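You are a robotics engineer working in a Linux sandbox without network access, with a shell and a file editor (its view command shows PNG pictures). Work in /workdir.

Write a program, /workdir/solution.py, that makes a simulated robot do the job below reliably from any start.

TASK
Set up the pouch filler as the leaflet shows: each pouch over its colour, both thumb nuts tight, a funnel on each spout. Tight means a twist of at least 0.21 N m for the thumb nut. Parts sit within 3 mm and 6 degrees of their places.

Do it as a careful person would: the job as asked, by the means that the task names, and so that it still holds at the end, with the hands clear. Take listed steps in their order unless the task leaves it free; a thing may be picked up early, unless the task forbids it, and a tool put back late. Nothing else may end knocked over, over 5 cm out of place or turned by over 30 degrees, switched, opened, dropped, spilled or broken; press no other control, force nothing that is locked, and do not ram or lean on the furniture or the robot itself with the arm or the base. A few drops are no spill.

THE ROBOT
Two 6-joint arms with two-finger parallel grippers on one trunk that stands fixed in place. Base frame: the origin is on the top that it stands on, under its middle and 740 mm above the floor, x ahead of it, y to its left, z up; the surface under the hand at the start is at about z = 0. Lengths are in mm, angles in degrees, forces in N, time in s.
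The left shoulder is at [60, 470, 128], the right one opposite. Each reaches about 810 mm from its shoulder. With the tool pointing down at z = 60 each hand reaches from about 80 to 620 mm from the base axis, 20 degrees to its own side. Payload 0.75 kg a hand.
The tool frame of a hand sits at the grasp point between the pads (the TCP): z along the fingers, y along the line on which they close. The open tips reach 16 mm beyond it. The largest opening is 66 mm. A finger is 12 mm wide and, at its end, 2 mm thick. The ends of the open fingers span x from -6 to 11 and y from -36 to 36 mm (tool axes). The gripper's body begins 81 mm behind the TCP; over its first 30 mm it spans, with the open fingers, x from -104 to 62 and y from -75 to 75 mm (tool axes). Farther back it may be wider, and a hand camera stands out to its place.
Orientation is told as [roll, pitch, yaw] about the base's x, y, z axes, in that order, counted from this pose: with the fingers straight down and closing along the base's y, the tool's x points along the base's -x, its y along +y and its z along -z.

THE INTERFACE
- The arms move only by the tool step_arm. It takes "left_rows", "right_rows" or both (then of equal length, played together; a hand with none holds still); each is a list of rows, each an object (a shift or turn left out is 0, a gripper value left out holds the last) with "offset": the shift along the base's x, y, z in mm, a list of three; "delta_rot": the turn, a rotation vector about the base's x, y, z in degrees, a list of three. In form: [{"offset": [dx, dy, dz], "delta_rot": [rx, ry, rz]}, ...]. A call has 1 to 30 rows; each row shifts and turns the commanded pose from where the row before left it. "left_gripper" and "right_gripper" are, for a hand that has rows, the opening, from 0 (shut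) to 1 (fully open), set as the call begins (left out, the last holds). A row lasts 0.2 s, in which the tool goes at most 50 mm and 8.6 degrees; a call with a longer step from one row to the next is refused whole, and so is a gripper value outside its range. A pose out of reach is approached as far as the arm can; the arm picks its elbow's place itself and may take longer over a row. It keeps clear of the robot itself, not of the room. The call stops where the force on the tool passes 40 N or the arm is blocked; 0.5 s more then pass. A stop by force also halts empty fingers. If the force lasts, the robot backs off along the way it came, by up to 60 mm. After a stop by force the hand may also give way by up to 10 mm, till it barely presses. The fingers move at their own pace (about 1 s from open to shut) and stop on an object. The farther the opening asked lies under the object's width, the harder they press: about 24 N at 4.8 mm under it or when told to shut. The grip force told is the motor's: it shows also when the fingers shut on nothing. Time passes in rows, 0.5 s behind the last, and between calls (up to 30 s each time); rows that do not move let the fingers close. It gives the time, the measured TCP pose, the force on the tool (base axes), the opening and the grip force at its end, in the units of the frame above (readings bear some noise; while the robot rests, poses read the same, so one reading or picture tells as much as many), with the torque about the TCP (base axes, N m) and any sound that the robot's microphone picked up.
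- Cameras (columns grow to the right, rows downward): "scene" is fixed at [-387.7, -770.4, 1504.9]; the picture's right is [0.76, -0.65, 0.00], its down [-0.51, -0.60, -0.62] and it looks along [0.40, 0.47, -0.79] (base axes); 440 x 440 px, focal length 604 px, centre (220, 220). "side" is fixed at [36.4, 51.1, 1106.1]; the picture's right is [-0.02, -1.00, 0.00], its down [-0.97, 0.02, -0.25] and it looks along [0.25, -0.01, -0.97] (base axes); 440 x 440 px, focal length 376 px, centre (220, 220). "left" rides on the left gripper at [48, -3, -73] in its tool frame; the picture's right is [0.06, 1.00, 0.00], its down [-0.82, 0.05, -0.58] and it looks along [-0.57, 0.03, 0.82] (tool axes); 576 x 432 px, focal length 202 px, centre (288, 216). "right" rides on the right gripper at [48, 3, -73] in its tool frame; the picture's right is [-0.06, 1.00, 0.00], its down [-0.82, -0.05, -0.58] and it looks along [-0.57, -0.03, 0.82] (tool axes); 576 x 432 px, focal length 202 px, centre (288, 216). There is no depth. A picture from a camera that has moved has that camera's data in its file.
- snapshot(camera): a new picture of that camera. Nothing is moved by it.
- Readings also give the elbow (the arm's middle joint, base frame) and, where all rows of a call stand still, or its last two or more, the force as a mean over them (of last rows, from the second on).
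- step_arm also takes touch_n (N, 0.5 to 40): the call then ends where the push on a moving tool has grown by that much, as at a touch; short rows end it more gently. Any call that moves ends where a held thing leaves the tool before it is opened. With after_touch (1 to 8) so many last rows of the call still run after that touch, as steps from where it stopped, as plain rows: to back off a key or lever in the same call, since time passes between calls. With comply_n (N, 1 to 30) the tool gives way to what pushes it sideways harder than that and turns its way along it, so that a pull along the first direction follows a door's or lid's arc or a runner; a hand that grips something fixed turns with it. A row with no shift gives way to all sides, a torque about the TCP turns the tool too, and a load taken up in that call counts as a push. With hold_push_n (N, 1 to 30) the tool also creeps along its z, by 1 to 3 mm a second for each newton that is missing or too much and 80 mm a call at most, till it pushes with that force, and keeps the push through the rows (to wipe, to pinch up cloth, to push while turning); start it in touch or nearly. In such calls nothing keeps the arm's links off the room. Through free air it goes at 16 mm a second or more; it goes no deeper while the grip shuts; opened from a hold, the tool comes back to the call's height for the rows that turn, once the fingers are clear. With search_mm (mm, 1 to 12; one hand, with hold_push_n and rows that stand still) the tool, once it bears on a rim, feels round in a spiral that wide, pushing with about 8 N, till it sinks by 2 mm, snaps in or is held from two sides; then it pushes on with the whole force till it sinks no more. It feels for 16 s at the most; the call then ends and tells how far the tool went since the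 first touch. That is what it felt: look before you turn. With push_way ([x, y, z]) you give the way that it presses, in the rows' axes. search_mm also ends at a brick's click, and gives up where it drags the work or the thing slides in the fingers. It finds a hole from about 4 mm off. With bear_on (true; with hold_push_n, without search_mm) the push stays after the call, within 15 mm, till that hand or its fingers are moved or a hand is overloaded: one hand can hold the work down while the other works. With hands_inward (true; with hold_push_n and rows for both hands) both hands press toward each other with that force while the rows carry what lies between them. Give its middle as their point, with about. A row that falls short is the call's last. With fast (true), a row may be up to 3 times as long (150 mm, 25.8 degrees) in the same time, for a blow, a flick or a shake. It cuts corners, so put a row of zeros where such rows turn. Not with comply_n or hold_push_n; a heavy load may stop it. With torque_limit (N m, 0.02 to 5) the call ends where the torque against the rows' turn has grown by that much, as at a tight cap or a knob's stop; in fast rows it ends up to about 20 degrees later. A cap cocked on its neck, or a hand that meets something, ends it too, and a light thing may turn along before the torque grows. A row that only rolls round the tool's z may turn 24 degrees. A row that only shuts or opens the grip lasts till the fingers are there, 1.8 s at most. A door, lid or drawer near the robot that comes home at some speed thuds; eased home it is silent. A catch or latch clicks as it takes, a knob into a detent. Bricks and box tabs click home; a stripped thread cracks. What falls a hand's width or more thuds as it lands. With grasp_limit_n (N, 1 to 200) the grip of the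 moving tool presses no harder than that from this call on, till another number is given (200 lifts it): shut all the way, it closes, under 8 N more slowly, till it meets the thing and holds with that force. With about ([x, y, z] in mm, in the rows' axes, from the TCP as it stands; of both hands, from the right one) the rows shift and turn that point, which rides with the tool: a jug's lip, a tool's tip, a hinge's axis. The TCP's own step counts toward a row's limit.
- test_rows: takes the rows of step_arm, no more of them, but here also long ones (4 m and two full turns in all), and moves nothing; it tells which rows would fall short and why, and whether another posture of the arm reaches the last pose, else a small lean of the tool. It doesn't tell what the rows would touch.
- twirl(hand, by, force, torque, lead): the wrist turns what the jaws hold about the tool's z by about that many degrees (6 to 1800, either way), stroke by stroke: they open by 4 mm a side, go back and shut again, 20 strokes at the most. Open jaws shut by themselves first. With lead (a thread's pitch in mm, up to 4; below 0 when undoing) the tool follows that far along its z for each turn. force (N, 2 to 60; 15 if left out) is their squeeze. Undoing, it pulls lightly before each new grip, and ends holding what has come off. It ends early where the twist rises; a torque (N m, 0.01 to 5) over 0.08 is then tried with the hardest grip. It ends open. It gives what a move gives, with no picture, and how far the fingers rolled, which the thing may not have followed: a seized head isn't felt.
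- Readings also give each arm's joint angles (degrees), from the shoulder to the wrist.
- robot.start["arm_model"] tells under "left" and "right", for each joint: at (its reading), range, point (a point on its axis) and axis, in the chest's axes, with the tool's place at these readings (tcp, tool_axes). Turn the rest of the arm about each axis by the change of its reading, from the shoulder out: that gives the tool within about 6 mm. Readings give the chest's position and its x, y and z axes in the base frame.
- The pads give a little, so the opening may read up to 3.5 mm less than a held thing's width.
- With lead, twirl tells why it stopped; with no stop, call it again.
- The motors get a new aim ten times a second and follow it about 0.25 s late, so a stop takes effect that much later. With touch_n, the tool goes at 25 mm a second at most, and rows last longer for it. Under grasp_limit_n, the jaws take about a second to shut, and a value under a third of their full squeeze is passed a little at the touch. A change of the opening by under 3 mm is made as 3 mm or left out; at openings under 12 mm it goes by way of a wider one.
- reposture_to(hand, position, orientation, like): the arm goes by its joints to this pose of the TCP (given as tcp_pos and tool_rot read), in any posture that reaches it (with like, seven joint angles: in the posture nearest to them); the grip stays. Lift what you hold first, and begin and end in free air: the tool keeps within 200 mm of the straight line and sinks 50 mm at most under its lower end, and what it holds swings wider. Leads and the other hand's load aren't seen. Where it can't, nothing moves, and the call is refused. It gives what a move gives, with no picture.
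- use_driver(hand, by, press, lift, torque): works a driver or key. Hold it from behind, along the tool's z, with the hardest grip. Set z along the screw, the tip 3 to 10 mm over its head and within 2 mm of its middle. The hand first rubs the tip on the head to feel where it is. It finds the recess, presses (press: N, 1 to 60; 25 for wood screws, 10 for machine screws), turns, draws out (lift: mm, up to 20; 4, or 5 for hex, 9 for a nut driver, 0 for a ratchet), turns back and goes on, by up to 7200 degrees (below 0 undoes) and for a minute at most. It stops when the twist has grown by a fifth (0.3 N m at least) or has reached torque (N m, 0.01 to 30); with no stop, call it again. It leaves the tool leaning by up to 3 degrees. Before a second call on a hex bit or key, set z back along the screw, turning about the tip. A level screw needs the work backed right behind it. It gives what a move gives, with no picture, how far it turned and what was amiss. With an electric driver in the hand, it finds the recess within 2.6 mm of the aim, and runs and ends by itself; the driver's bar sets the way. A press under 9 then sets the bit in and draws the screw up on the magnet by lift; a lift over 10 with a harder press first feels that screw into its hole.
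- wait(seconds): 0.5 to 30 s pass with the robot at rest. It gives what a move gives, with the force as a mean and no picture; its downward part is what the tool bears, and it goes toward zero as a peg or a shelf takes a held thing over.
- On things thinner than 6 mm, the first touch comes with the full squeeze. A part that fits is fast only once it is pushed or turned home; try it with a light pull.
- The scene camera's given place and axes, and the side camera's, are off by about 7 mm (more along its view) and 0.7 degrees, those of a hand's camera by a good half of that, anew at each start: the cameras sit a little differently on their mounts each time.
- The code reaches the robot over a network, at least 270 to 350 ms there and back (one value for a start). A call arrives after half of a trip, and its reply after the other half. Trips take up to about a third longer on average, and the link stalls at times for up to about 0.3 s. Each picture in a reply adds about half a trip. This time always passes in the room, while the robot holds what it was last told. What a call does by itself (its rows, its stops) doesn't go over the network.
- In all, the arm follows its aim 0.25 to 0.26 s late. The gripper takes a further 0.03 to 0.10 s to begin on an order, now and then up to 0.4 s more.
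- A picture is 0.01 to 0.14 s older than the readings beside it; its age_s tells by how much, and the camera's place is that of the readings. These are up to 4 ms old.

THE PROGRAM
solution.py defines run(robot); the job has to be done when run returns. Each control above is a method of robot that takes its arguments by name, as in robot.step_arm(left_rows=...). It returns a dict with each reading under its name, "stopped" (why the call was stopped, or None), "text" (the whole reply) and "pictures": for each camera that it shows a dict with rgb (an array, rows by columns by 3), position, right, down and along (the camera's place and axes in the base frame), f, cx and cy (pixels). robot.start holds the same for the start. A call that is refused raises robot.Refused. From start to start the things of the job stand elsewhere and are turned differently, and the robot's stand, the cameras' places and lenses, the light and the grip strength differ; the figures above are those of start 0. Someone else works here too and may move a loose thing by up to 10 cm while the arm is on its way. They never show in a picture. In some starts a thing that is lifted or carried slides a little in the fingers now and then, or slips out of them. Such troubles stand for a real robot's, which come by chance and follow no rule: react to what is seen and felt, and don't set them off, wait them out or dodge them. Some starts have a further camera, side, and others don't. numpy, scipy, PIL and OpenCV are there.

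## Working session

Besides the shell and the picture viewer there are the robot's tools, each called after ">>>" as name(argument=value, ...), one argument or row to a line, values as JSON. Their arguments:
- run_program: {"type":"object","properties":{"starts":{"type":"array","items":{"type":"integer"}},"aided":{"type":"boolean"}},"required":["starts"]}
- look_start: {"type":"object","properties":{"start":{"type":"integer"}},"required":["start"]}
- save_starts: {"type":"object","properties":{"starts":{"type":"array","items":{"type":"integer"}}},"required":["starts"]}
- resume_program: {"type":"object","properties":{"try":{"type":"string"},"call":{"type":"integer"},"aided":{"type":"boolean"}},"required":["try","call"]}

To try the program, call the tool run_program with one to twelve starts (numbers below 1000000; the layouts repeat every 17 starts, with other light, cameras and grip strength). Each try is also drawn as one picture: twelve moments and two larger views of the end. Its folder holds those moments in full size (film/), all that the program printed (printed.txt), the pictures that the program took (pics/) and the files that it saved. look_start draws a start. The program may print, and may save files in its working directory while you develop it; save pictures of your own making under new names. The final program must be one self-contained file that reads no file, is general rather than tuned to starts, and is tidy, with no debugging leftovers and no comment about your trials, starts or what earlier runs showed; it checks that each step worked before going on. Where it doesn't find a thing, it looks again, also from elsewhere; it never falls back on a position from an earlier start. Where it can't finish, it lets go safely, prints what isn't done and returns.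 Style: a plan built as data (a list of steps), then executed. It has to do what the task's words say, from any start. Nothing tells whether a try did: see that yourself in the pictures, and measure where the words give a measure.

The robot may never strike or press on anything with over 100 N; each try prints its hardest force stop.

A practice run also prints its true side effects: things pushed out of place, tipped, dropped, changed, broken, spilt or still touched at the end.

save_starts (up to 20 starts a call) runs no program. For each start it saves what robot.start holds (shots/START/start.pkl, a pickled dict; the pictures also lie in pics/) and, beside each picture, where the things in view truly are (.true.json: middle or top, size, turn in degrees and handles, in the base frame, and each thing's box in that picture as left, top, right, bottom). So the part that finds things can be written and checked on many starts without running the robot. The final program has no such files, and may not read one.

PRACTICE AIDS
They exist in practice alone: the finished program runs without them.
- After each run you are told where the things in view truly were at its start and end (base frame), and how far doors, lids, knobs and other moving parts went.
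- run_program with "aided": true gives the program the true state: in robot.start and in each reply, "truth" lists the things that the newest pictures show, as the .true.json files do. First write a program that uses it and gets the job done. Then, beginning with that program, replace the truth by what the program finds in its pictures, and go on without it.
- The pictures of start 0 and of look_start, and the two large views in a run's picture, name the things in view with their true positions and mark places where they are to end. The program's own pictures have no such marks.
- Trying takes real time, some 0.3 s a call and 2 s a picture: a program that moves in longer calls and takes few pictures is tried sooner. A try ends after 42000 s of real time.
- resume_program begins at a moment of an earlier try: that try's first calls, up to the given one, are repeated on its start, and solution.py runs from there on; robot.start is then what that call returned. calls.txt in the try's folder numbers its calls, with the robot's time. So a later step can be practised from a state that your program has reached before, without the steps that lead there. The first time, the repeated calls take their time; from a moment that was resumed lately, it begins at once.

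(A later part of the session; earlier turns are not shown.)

View /workdir/v/all_scene0.png

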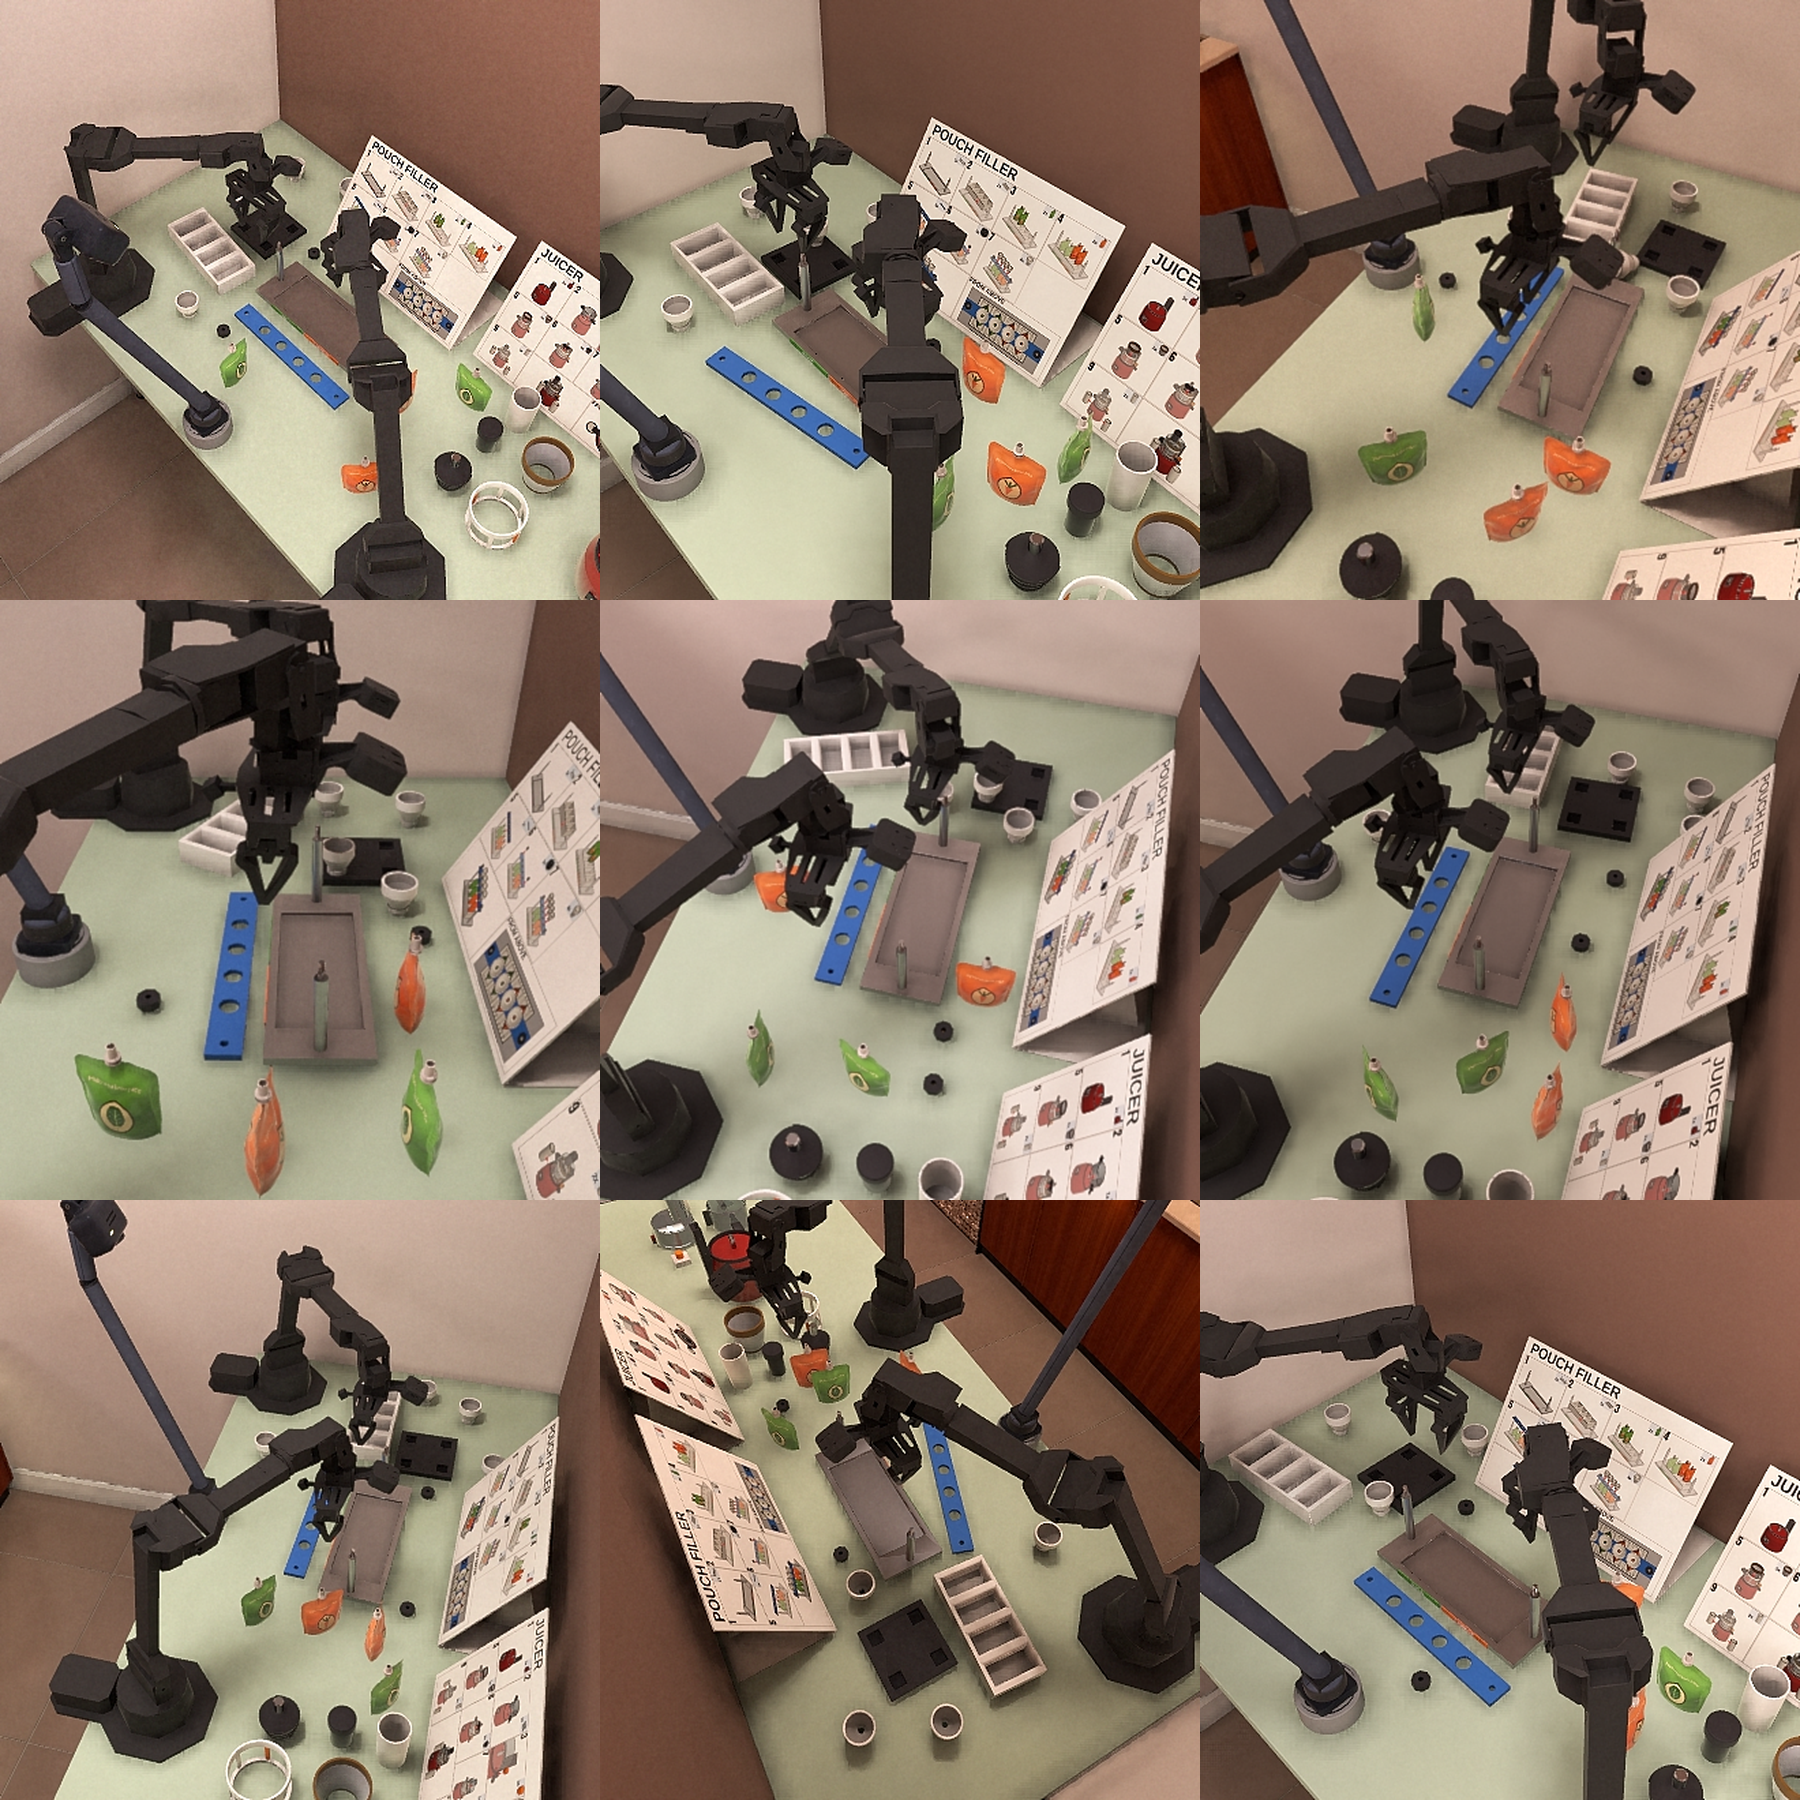

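View /workdir/v/all_side0.png

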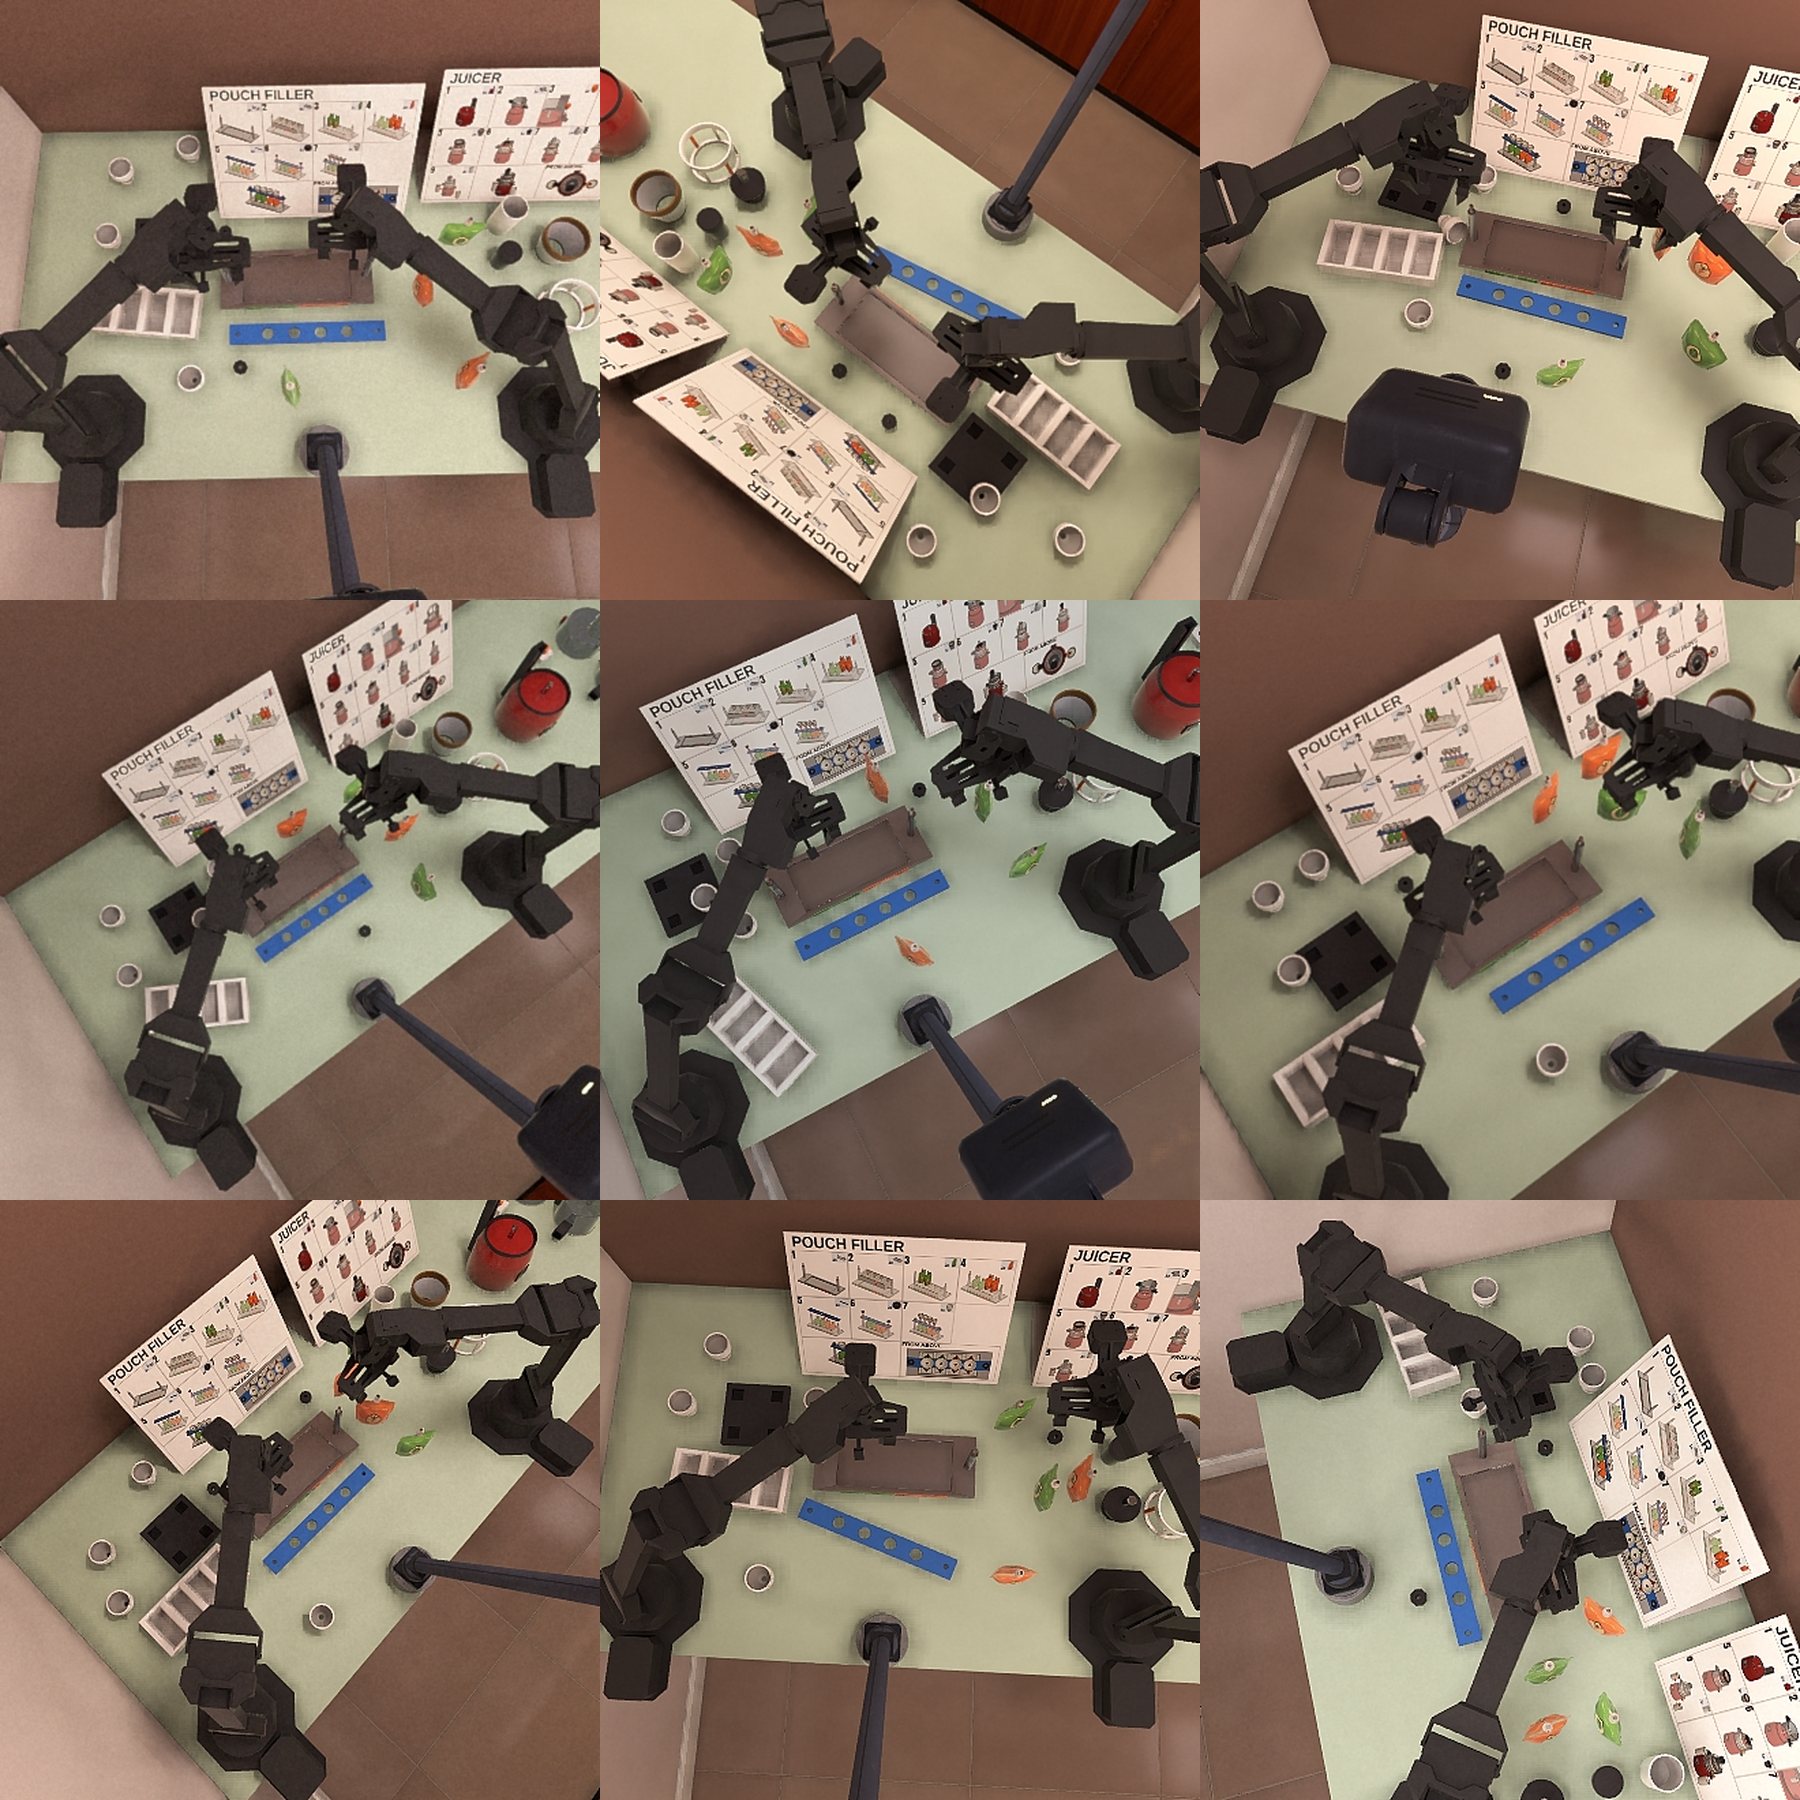

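View /workdir/v/all_side1.png

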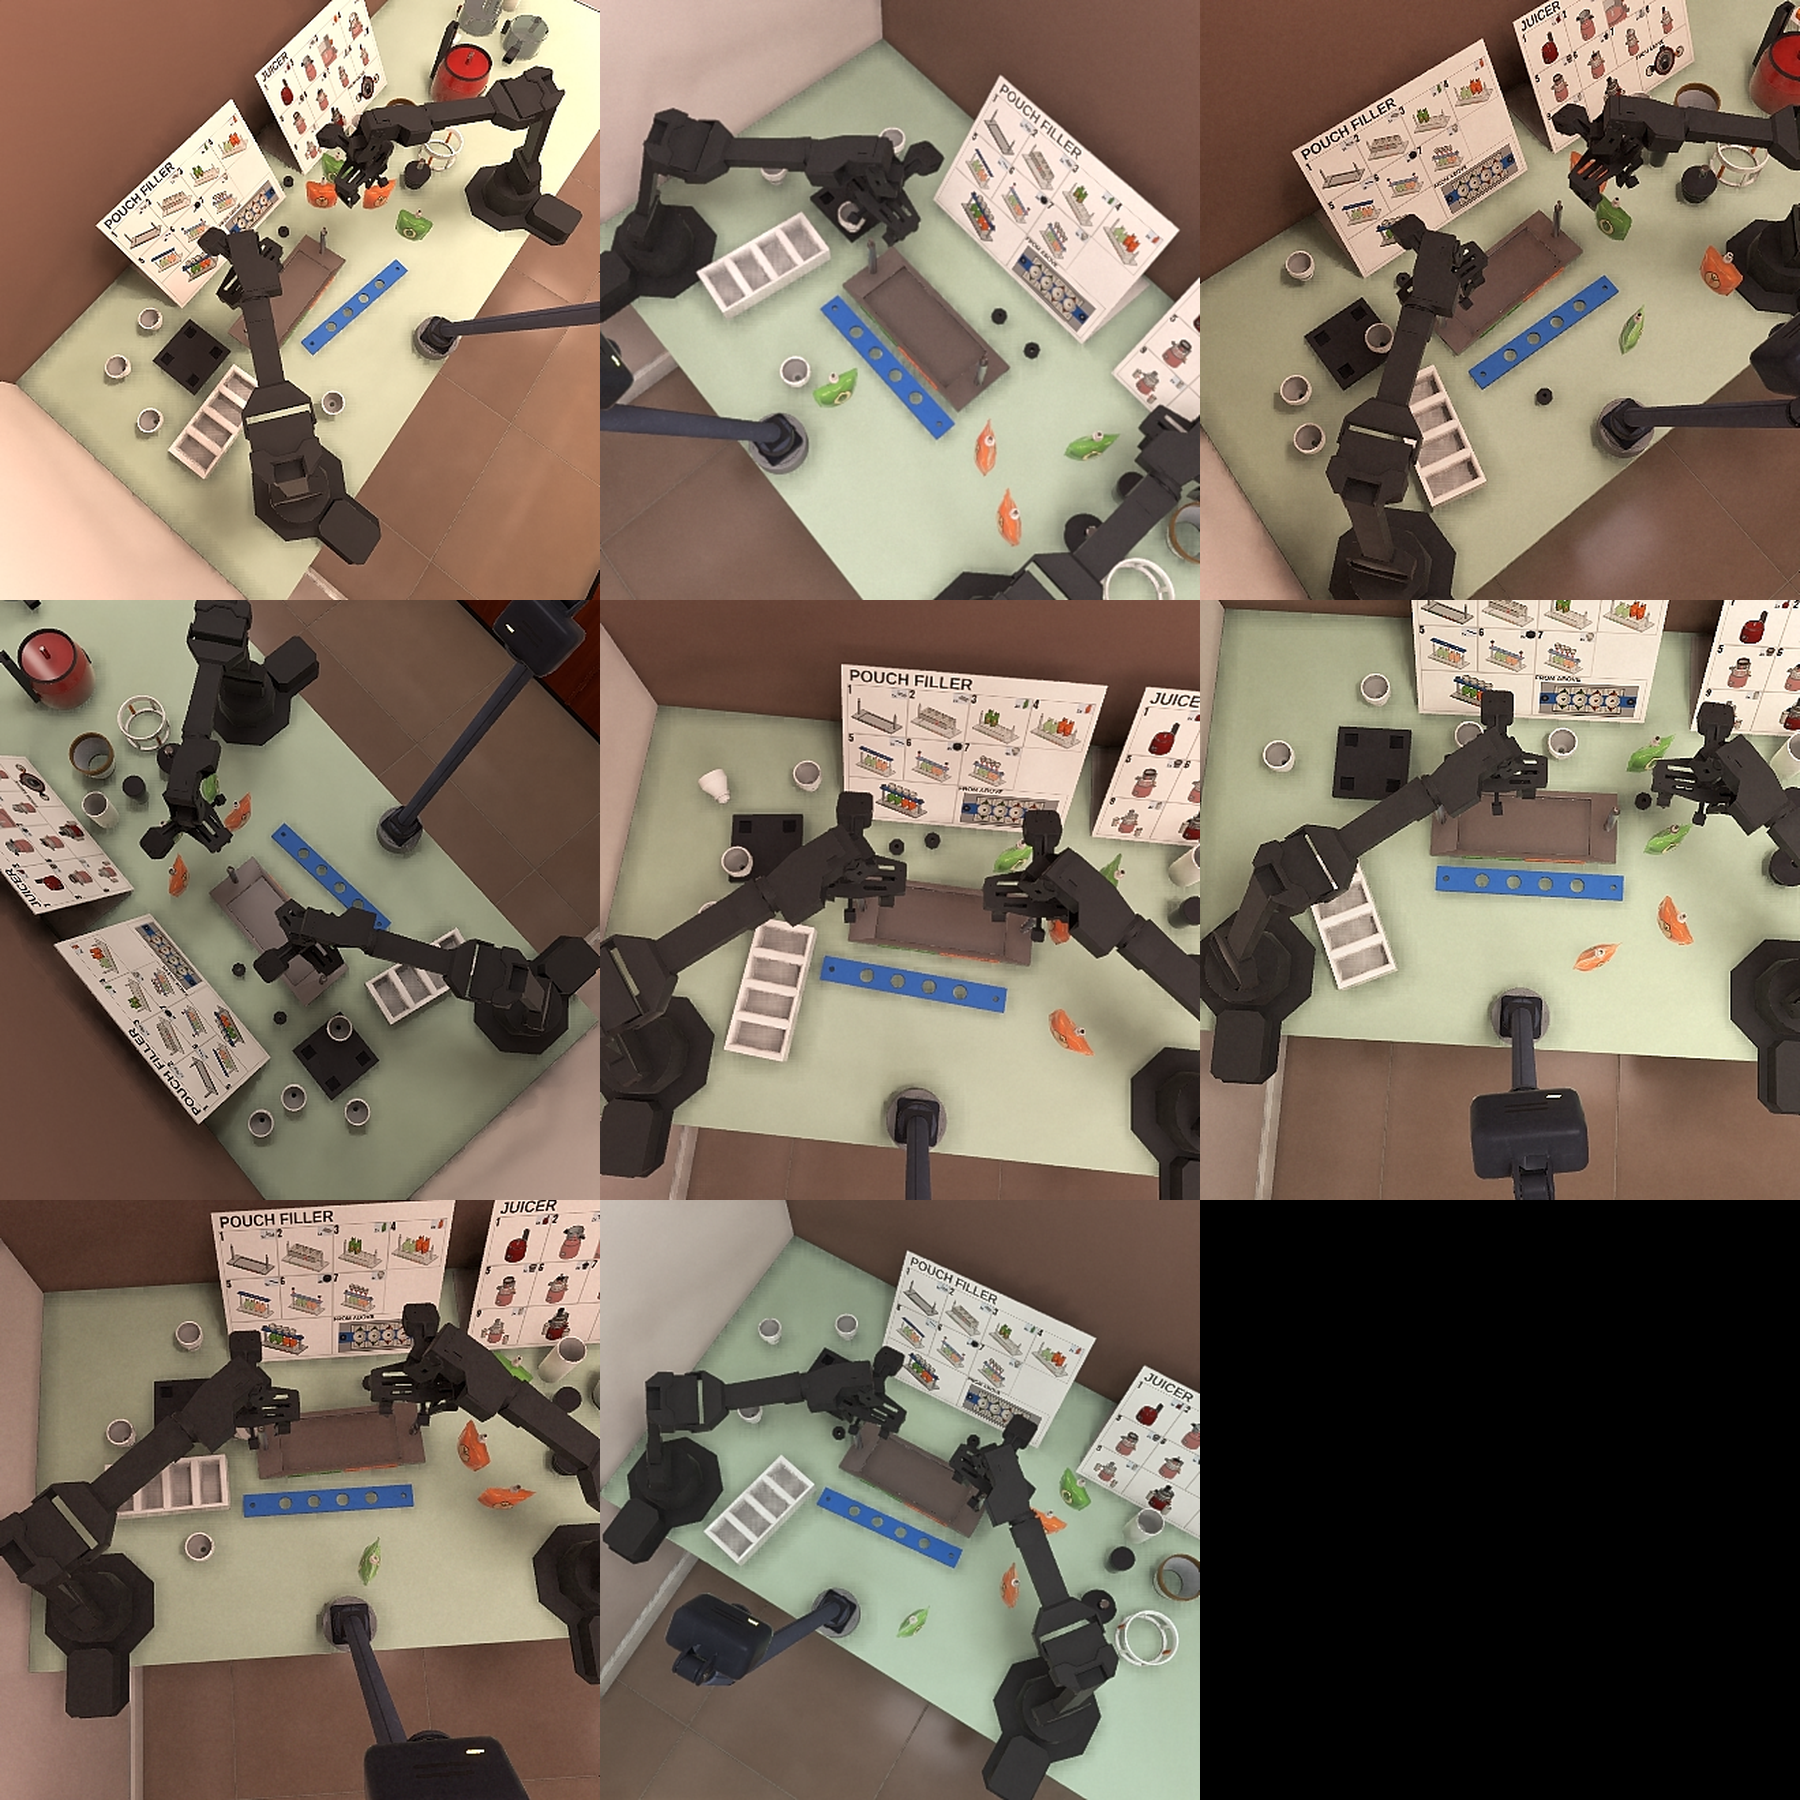

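View /workdir/v/all_scene1.png

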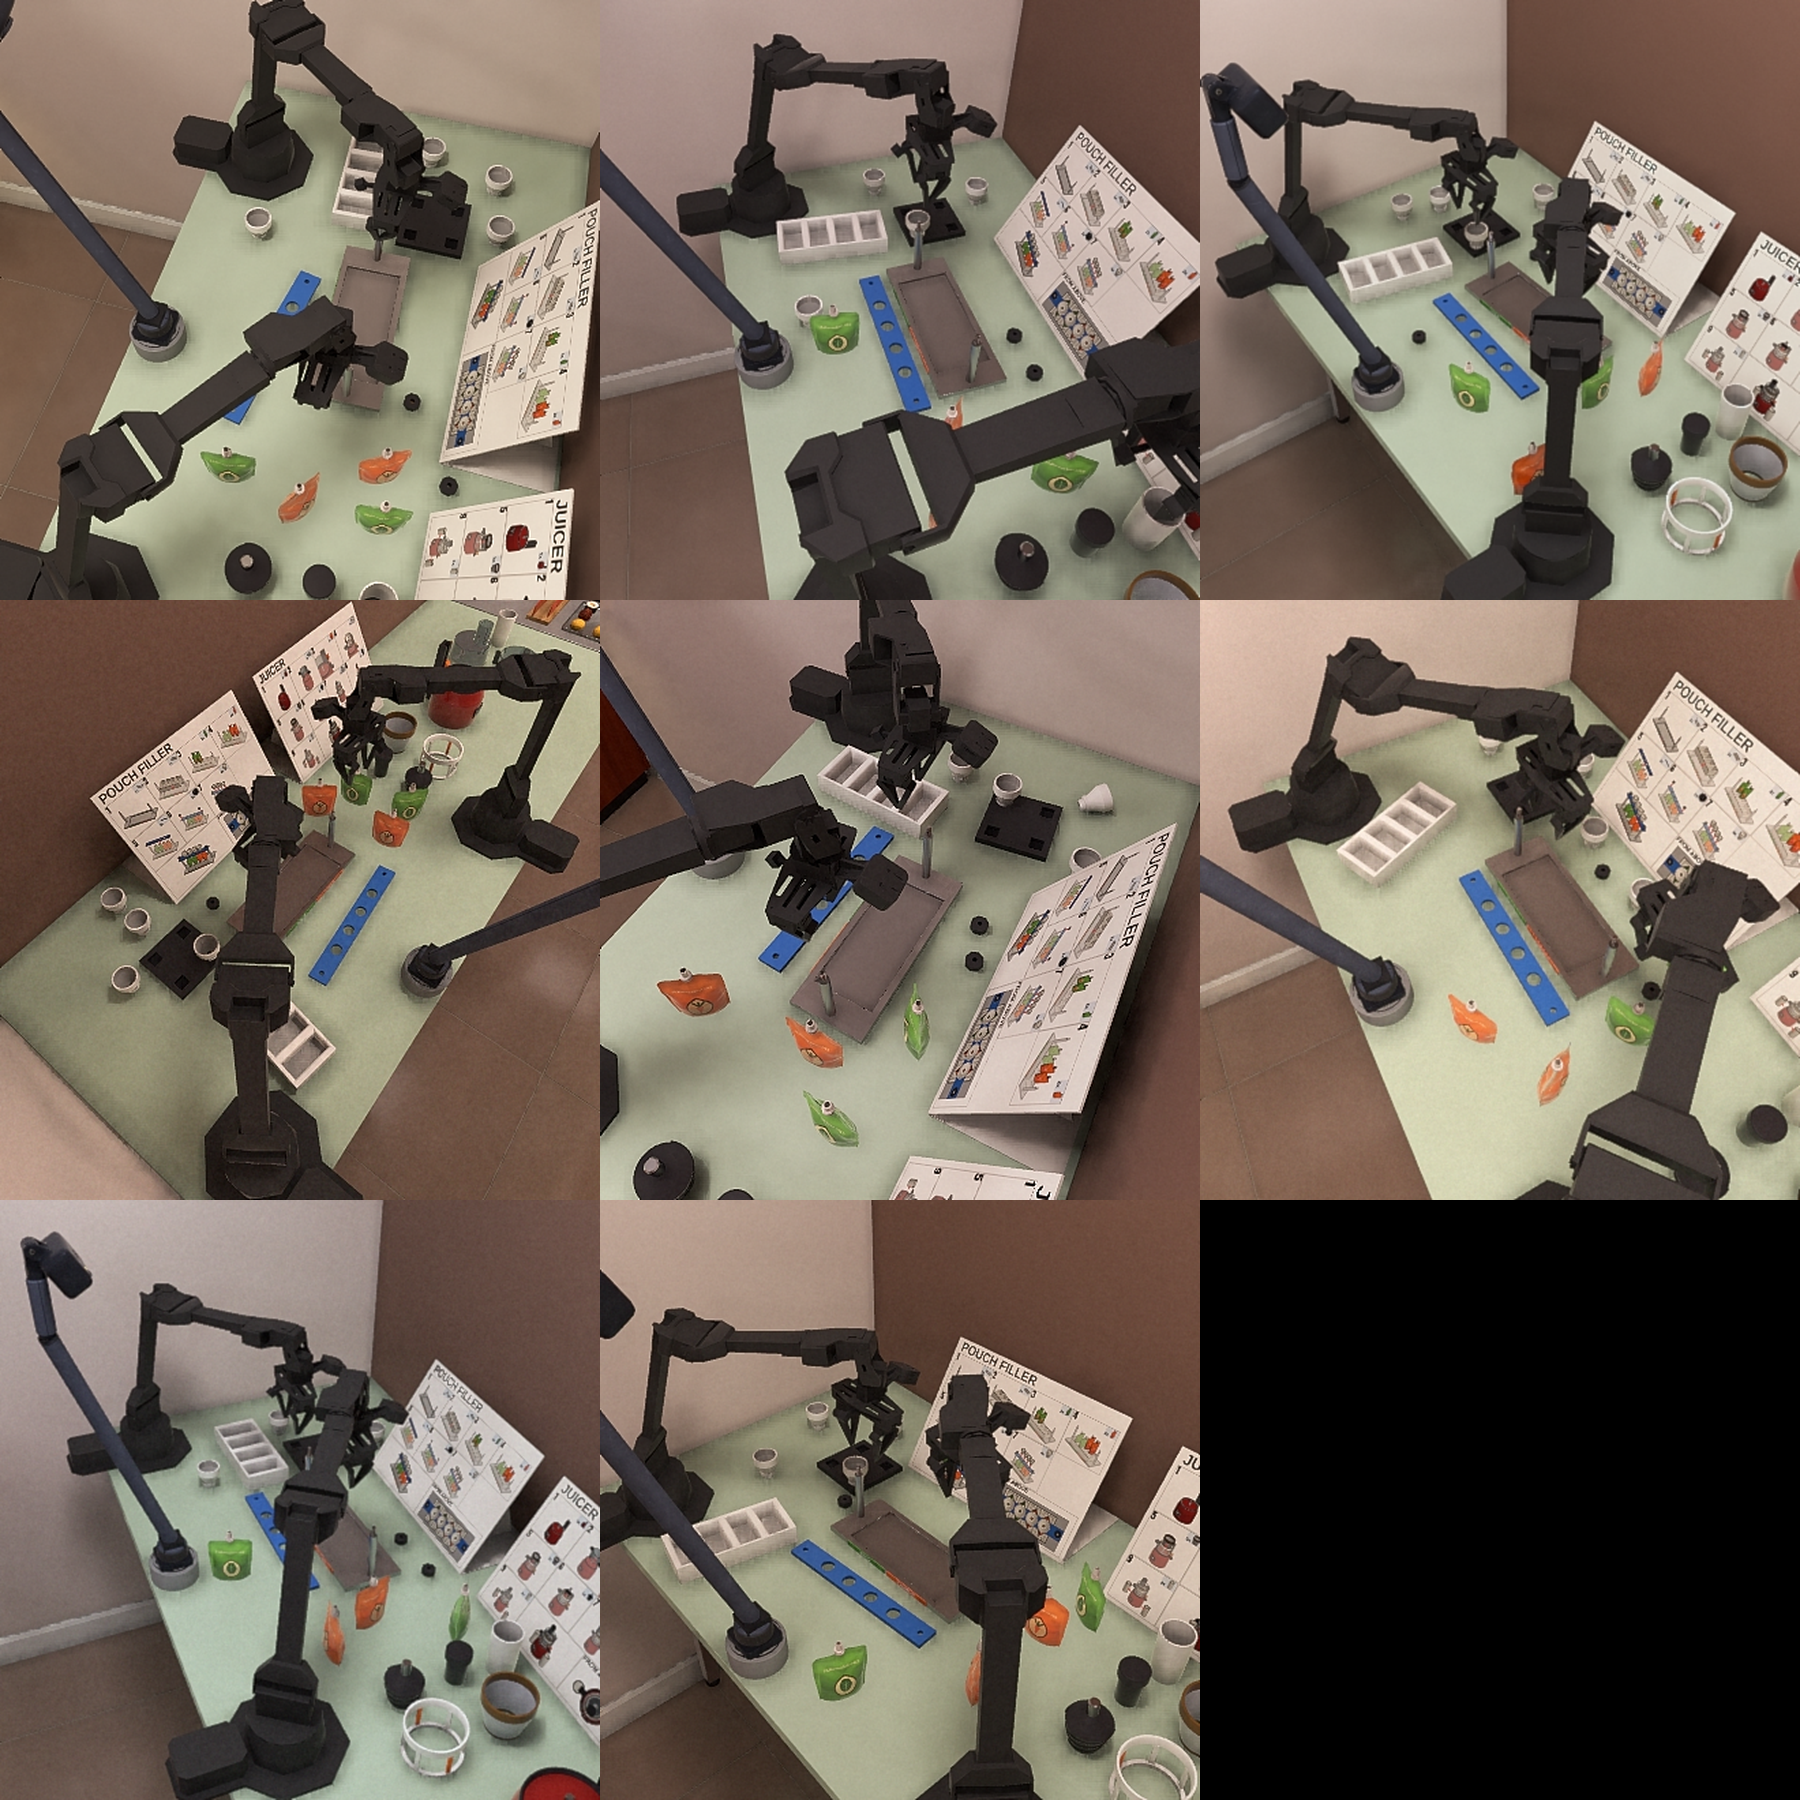

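```bash
cd /workdir; cat > solution.py <<'E'
import numpy as np, time, pickle
from scipy.spatial.transform import Rotation as Rot
R0=np.diag([-1.,1,-1])
def toR(rpy): return Rot.from_euler('xyz',rpy,degrees=True).as_matrix()@R0
def run(robot):
    st={'r':robot.start}
    cmd={h:(np.array(robot.start[h+'_tcp_pos']),toR(robot.start[h+'_tool_rot'])) for h in('left','right')}
    log=[robot.start]
    def go(h,p,rpy,**k):
        p0,Ra=cmd[h]; p=np.array(p,float); Rb=toR(rpy)
        rv=Rot.from_matrix(Rb@Ra.T).as_rotvec(degrees=True)
        n=int(max(np.linalg.norm(p-p0)/30,np.linalg.norm(rv)/7))+1
        rows=[{'offset':list((p-p0)/n),'delta_rot':list(rv/n)}]*n
        t=time.time()
        r=robot.step_arm(**{h+'_rows':rows},**k)
        cmd[h]=(p,Rb)
        print('GO',h,p,rpy,'real',round(time.time()-t,2),list(r['pictures']))
        print(r['text'])
        log.append(r)
        return r
    def snap(c):
        t=time.time()
        r=robot.snapshot(camera=c); print('SNAP',round(time.time()-t,2),r['text'],list(r)); log.append(r)
    print([a for a in dir(robot) if not a.startswith('_')])
    go('right',[300,-200,260],[0,0,0]); snap('right')
    go('left',[330,120,260],[0,0,0]); snap('left')
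    go('left',[420,100,230],[0,-10,0]); snap('left')
    go('left',[330,120,260],[0,0,0]); snap('left')
    go('left',[330,120,261],[0,0,0])
    go('left',[330,120,262],[0,0,0])
    go('left',[332,120,262],[0,0,0])
    go('left',[334,120,262],[0,0,0])
    r=robot.wait(seconds=1); print(r['text'])
    r=robot.test_rows(left_rows=[{'offset':[0,-300,0]}]); print(r)
    pickle.dump(log,open('log.pkl','wb'))
E
```

```text
(no output)
```

>>> run_program(
  starts=[0],
  aided=true,
)

```text
start 0: the program ran to its end; ended at 15 s after 14 calls; force stops 0; side effects: none; picture: runs/002_start0/film.png
truly, at the start (base frame, mm): filling stand middle [368.0, 49.0, 71.0], turned -89.0 degrees; pouch rack middle [294.0, 376.0, 20.0], turned -96.0 degrees; blue bridge middle [245.0, 27.0, 5.0], turned -89.0 degrees; empty kale pouch middle [123.0, 65.0, 60.0], turned 15.0 degrees; small funnel middle [459.0, 458.0, 28.0], turned 87.0 degrees; empty kale pouch middle [454.0, -312.0, 60.0], turned -89.0 degrees; small funnel middle [671.0, 289.0, 28.0], turned -48.0 degrees; empty carrot pouch middle [150.0, -306.0, 60.0], turned 144.0 degrees; small funnel middle [146.0, 266.0, 28.0], turned -176.0 degrees; empty carrot pouch middle [335.0, -225.0, 60.0], turned -176.0 degrees; small funnel middle [618.0, 440.0, 28.0], turned -162.0 degrees; thumb nut middle [171.0, 170.0, 10.0], turned -46.0 degrees; thumb nut middle [477.0, 207.0, 10.0], turned 76.0 degrees; leaflet middle [611.0, 10.0, 133.0], turned -90.0 degrees; funnel holder middle [448.0, 345.0, 7.0], turned -90.0 degrees; pusher middle [398.0, -405.0, 39.0], turned -90.0 degrees
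truly, at the end (base frame, mm): filling stand middle [368.0, 49.0, 71.0], turned -89.0 degrees; pouch rack middle [294.0, 376.0, 20.0], turned -96.0 degrees; blue bridge middle [245.0, 27.0, 5.0], turned -89.0 degrees; empty kale pouch middle [123.0, 65.0, 60.0], turned 15.0 degrees; small funnel middle [459.0, 458.0, 28.0], turned 87.0 degrees; empty kale pouch middle [454.0, -312.0, 60.0], turned -89.0 degrees; small funnel middle [671.0, 289.0, 28.0], turned -48.0 degrees; empty carrot pouch middle [150.0, -306.0, 60.0], turned 144.0 degrees; small funnel middle [146.0, 266.0, 28.0], turned -176.0 degrees; empty carrot pouch middle [335.0, -225.0, 60.0], turned -176.0 degrees; small funnel middle [618.0, 440.0, 28.0], turned -162.0 degrees; thumb nut middle [171.0, 170.0, 10.0], turned -46.0 degrees; thumb nut middle [477.0, 207.0, 10.0], turned 76.0 degrees; auger middle [288.0, -410.0, 49.0], turned -90.0 degrees; pusher middle [398.0, -405.0, 39.0], turned -90.0 degrees; leaflet middle [611.0, 10.0, 133.0], turned -90.0 degrees
5.0 mm and 0.0 degrees; no clear posture reaches the last pose from here)', 'left hand would fall short': 'row 1 (row 1: joint 5 at its end (1 is at the shoulder); short by 225.0 mm and 0.0 degrees; no clear posture reaches the last pose from here)', 'truth': [{'name': 'filling stand', 'centre': [368.0, 49.0, 71.0], 'size': [335.0, 131.0, 141.0], 'yaw': -89.0, 'tilt': 0, 'foot_top_z': [0.0, 141.0]}, {'name': 'pouch rack', 'centre': [294.0, 376.0, 20.0], 'size': [236.0, 103.0, 40.0], 'yaw': -96.0, 'tilt': 0, 'foot_top_z': [0.0, 40.0]}, {'name': 'blue bridge', 'centre': [245.0, 27.0, 5.0], 'size': [336.0, 44.0, 10.0], 'yaw': -89.0, 'tilt': 0, 'foot_top_z': [0.0, 10.0]}, {'name': 'empty kale pouch', 'centre': [123.0, 65.0, 60.0], 'size': [89.0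, 36.0, 119.0], 'yaw': 15.0, 'tilt': 0, 'foot_top_z': [0.0, 119.0]}, {'name': 'small funnel', 'centre': [459.0, 458.0, 28.0], 'size': [52.0, 52.0, 56.0], 'yaw': 87.0, 'tilt': 0, 'foot_top_z': [0.0, 56.0]}, {'name': 'empty kale pouch', 'centre': [454.0, -312.0, 60.0], 'size': [89.0, 36.0, 119.0], 'yaw': -89.0, 'tilt': 0, 'foot_top_z': [0.0, 119.0]}, {'name': 'small funnel', 'centre': [671.0, 289.0, 28.0], 'size': [52.0, 52.0, 56.0], 'yaw': -48.0, 'tilt': 0, 'foot_top_z': [0.0, 56.0]}, {'name': 'empty carrot pouch', 'centre': [150.0, -306.0, 60.0], 'size': [89.0, 36.0, 119.0], 'yaw': 144.0, 'tilt': 0, 'foot_top_z': [0.0, 119.0]}, {'name': 'small funnel', 'centre': [146.0, 266.0, 28.0], 'size': [52.0, 52.0, 56.0], 'yaw': -176.0, 'tilt': 0, 'foot_top_z': [0.0, 56.0]}, {'name': 'empty carrot pouch', 'centre': [335.0, -225.0, 60.0], 'size': [89.0, 36.0, 119.0], 'yaw': -176.0, 'tilt': 0, 'foot_top_z': [0.0, 119.0]}, {'name': 'small funnel', 'centre': [618.0, 440.0, 28.0], 'size': [52.0, 52.0, 56.0], 'yaw': -162.0, 'tilt': 0, 'foot_top_z': [0.0, 56.0]}, {'name': 'thumb nut', 'centre': [171.0, 170.0, 10.0], 'size': [31.0, 31.0, 19.0], 'yaw': -46.0, 'tilt': 0, 'foot_top_z': [0.0, 19.0]}, {'name': 'thumb nut', 'centre': [477.0, 207.0, 10.0], 'size': [31.0, 31.0, 19.0], 'yaw': 76.0, 'tilt': 0, 'foot_top_z': [0.0, 19.0]}, {'name': 'auger', 'centre': [288.0, -410.0, 49.0], 'size': [73.0, 73.0, 98.0], 'yaw': -90.0, 'tilt': 0, 'foot_top_z': [0.0, 98.0]}, {'name': 'pusher', 'centre': [398.0, -405.0, 39.0], 'size': [50.0, 50.0, 78.0], 'yaw': -90.0, 'tilt': 0, 'foot_top_z': [0.0, 78.0]}, {'name': 'leaflet', 'centre': [611.0, 10.0, 133.0], 'size': [420.0, 193.0, 265.0], 'yaw': -90.0, 'tilt': 0, 'foot_top_z': [0.0, 265.0]}], 'pictures': {}}
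```

```bash
cd /workdir/runs/002_start0; ls -la . pics; cat calls.txt | cut -c1-200; cut -c1-260 printed.txt | head -75
```

```text
.:
total 6444
drwxr-xr-x 4 agent agent    4096 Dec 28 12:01 .
drwxr-xr-x 3 agent agent    4096 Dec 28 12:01 ..
-rw-r--r-- 1 agent agent     245 Jan  1  1970 calls.txt
drwxr-xr-x 2 agent agent    4096 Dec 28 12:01 film
-rw-r--r-- 1 agent agent  864936 Jan  1  1970 film.png
-rw-r--r-- 1 agent agent 5691623 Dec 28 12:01 log.pkl
drwxr-xr-x 2 agent agent    4096 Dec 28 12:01 pics
-rw-r--r-- 1 agent agent    9961 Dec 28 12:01 printed.txt
-rw-r--r-- 1 agent agent    1578 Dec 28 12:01 solution.py

pics:
total 2828
drwxr-xr-x 2 agent agent   4096 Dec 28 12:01 .
drwxr-xr-x 4 agent agent   4096 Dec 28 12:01 ..
-rw-r--r-- 1 agent agent    194 Jan  1  1970 000_left.json
-rw-r--r-- 1 agent agent 326829 Jan  1  1970 000_left.png
-rw-r--r-- 1 agent agent    196 Jan  1  1970 000_right.json
-rw-r--r-- 1 agent agent 426722 Jan  1  1970 000_right.png
-rw-r--r-- 1 agent agent    197 Jan  1  1970 000_scene.json
-rw-r--r-- 1 agent agent 347577 Jan  1  1970 000_scene.png
-rw-r--r-- 1 agent agent    195 Jan  1  1970 000_side.json
-rw-r--r-- 1 agent agent 325299 Jan  1  1970 000_side.png
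-rw-r--r-- 1 agent agent    198 Jan  1  1970 002_right.json
-rw-r--r-- 1 agent agent 424065 Jan  1  1970 002_right.png
-rw-r--r-- 1 agent agent    194 Jan  1  1970 004_left.json
-rw-r--r-- 1 agent agent 331834 Jan  1  1970 004_left.png
-rw-r--r-- 1 agent agent    193 Jan  1  1970 007_left.json
-rw-r--r-- 1 agent agent 324744 Jan  1  1970 007_left.png
-rw-r--r-- 1 agent agent    191 Jan  1  1970 009_left.json
-rw-r--r-- 1 agent agent 331305 Jan  1  1970 009_left.png
1 1.9 s step_arm
2 2.2 s snapshot
3 3.8 s step_arm
4 4.1 s snapshot
5 5.9 s step_arm
6 6.2 s snapshot
7 8.0 s step_arm
8 8.3 s snapshot
9 9.5 s step_arm
10 10.6 s step_arm
11 11.6 s step_arm
12 12.6 s step_arm
13 14.4 s wait
14 14.7 s test_rows
['Refused', 'start']
GO right [ 300. -200.  260.] [0, 0, 0] real 1.2 []
time: 1.9
left_tcp_pos: [300.0, 187.3, 246.8]
left_tool_rot: [0.7, 0.4, -0.2]
left_force: [0.5, -0.8, -0.8]
left_wrist_torque: [-0.02, -0.01, -0.01]
left_gripper_width: 65.9
left_finger_force: 0.0
left_joint angles: [49.7, 2.9, 0.0, 82.9, -0.1, 95.0, 49.5]
left_elbow: [108.0, 413.0, 425.1]
right_tcp_pos: [301.1, -197.2, 259.5]
right_tool_rot: [-0.3, 0.3, 0.0]
right_force: [1.8, 2.2, 1.6]
right_wrist_torque: [-0.05, 0.04, 0.01]
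right_gripper_width: 65.9
right_finger_force: 0.1
right_joint angles: [48.5, 1.5, 0.0, 82.2, 0.1, 96.7, 48.5]
right_elbow: [105.0, -419.0, 426.0]
right joints allow a turn about the tool's z of: [120.0, -220.0]
chest position: [-0.2, 0.2, 128.1]
chest axes: [[1.0, 0.0, 0.0], [0.0, 1.0, 0.0], [0.0, 0.0, 1.0]]
SNAP 0.92 taken ['stopped', 'text', 'taken', 'truth', 'pictures']
GO left [330. 120. 260.] [0, 0, 0] real 0.98 []
time: 3.8
left_tcp_pos: [331.2, 122.8, 259.6]
left_tool_rot: [-0.1, -0.1, 0.0]
left_force: [-1.6, 2.7, -2.0]
left_wrist_torque: [-0.04, -0.04, -0.03]
left_gripper_width: 65.9
left_finger_force: 0.1
left_joint angles: [52.0, 17.5, 0.0, 60.4, 0.0, 102.1, 52.0]
left_elbow: [149.8, 354.1, 395.9]
right_tcp_pos: [300.5, -197.3, 258.8]
right_tool_rot: [-0.4, 0.4, 0.0]
right_force: [2.0, 2.4, 0.2]
right_wrist_torque: [-0.03, 0.04, 0.0]
right_gripper_width: 65.9
right_finger_force: 0.1
right_joint angles: [48.5, 1.5, 0.0, 82.4, 0.1, 96.7, 48.5]
right_elbow: [104.1, -420.0, 426.0]
left joints allow a turn about the tool's z of: [220.0, -120.0]
chest position: [-0.2, 0.2, 128.1]
chest axes: [[1.0, 0.0, 0.0], [0.0, 1.0, 0.0], [0.0, 0.0, 1.0]]
SNAP 0.72 taken ['stopped', 'text', 'taken', 'truth', 'pictures']
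GO left [420. 100. 230.] [0, -10, 0] real 1.1 []
time: 5.9
left_tcp_pos: [417.4, 101.1, 228.7]
left_tool_rot: [0.0, -9.5, 0.2]
left_force: [-1.6, 2.7, -0.8]
left_wrist_torque: [0.07, 0.12, 0.0]
left_gripper_width: 65.9
left_finger_force: 0.0
left_joint angles: [48.7, 29.3, 0.0, 48.1, -7.2, 96.3, 47.7]
left_elbow: [190.8, 321.0, 361.0]
right_tcp_pos: [300.4, -197.5, 258.9]
right_tool_rot: [-0.3, 0.3, 0.0]
right_force: [1.5, 1.9, 0.6]
right_wrist_torque: [-0.08, 0.01, 0.0]
right_gripper_width: 65.9
right_finger_force: 0.1
right_joint angles: [48.5, 1.4, 0.0, 82.4, 0.1, 96.7, 48.5]
right_elbow: [104.1, -420.0, 426.0]
left joints allow a turn about the tool's z of: [220.0, -120.0]
chest position: [-0.2, 0.2, 128.1]
chest axes: [[1.0, 0.0, 0.0], [0.0, 1.0, 0.0], [0.0, 0.0, 1.0]]
SNAP 0.84 taken ['stopped', 'text', 'taken', 'truth', 'pictures']
GO left [330. 120. 260.] [0, 0, 0] real 1.2 []
time: 8.0
left_tcp_pos: [334.5, 119.0, 251.6]
left_tool_rot: [0.5, 0.2, 0.2]
left_force: [2.7, -3.8, 0.6]
left_wrist_torque: [-0.04, -0.08, 0.04]
left_gripper_width: 65.9
left_finger_force: 0.0
```

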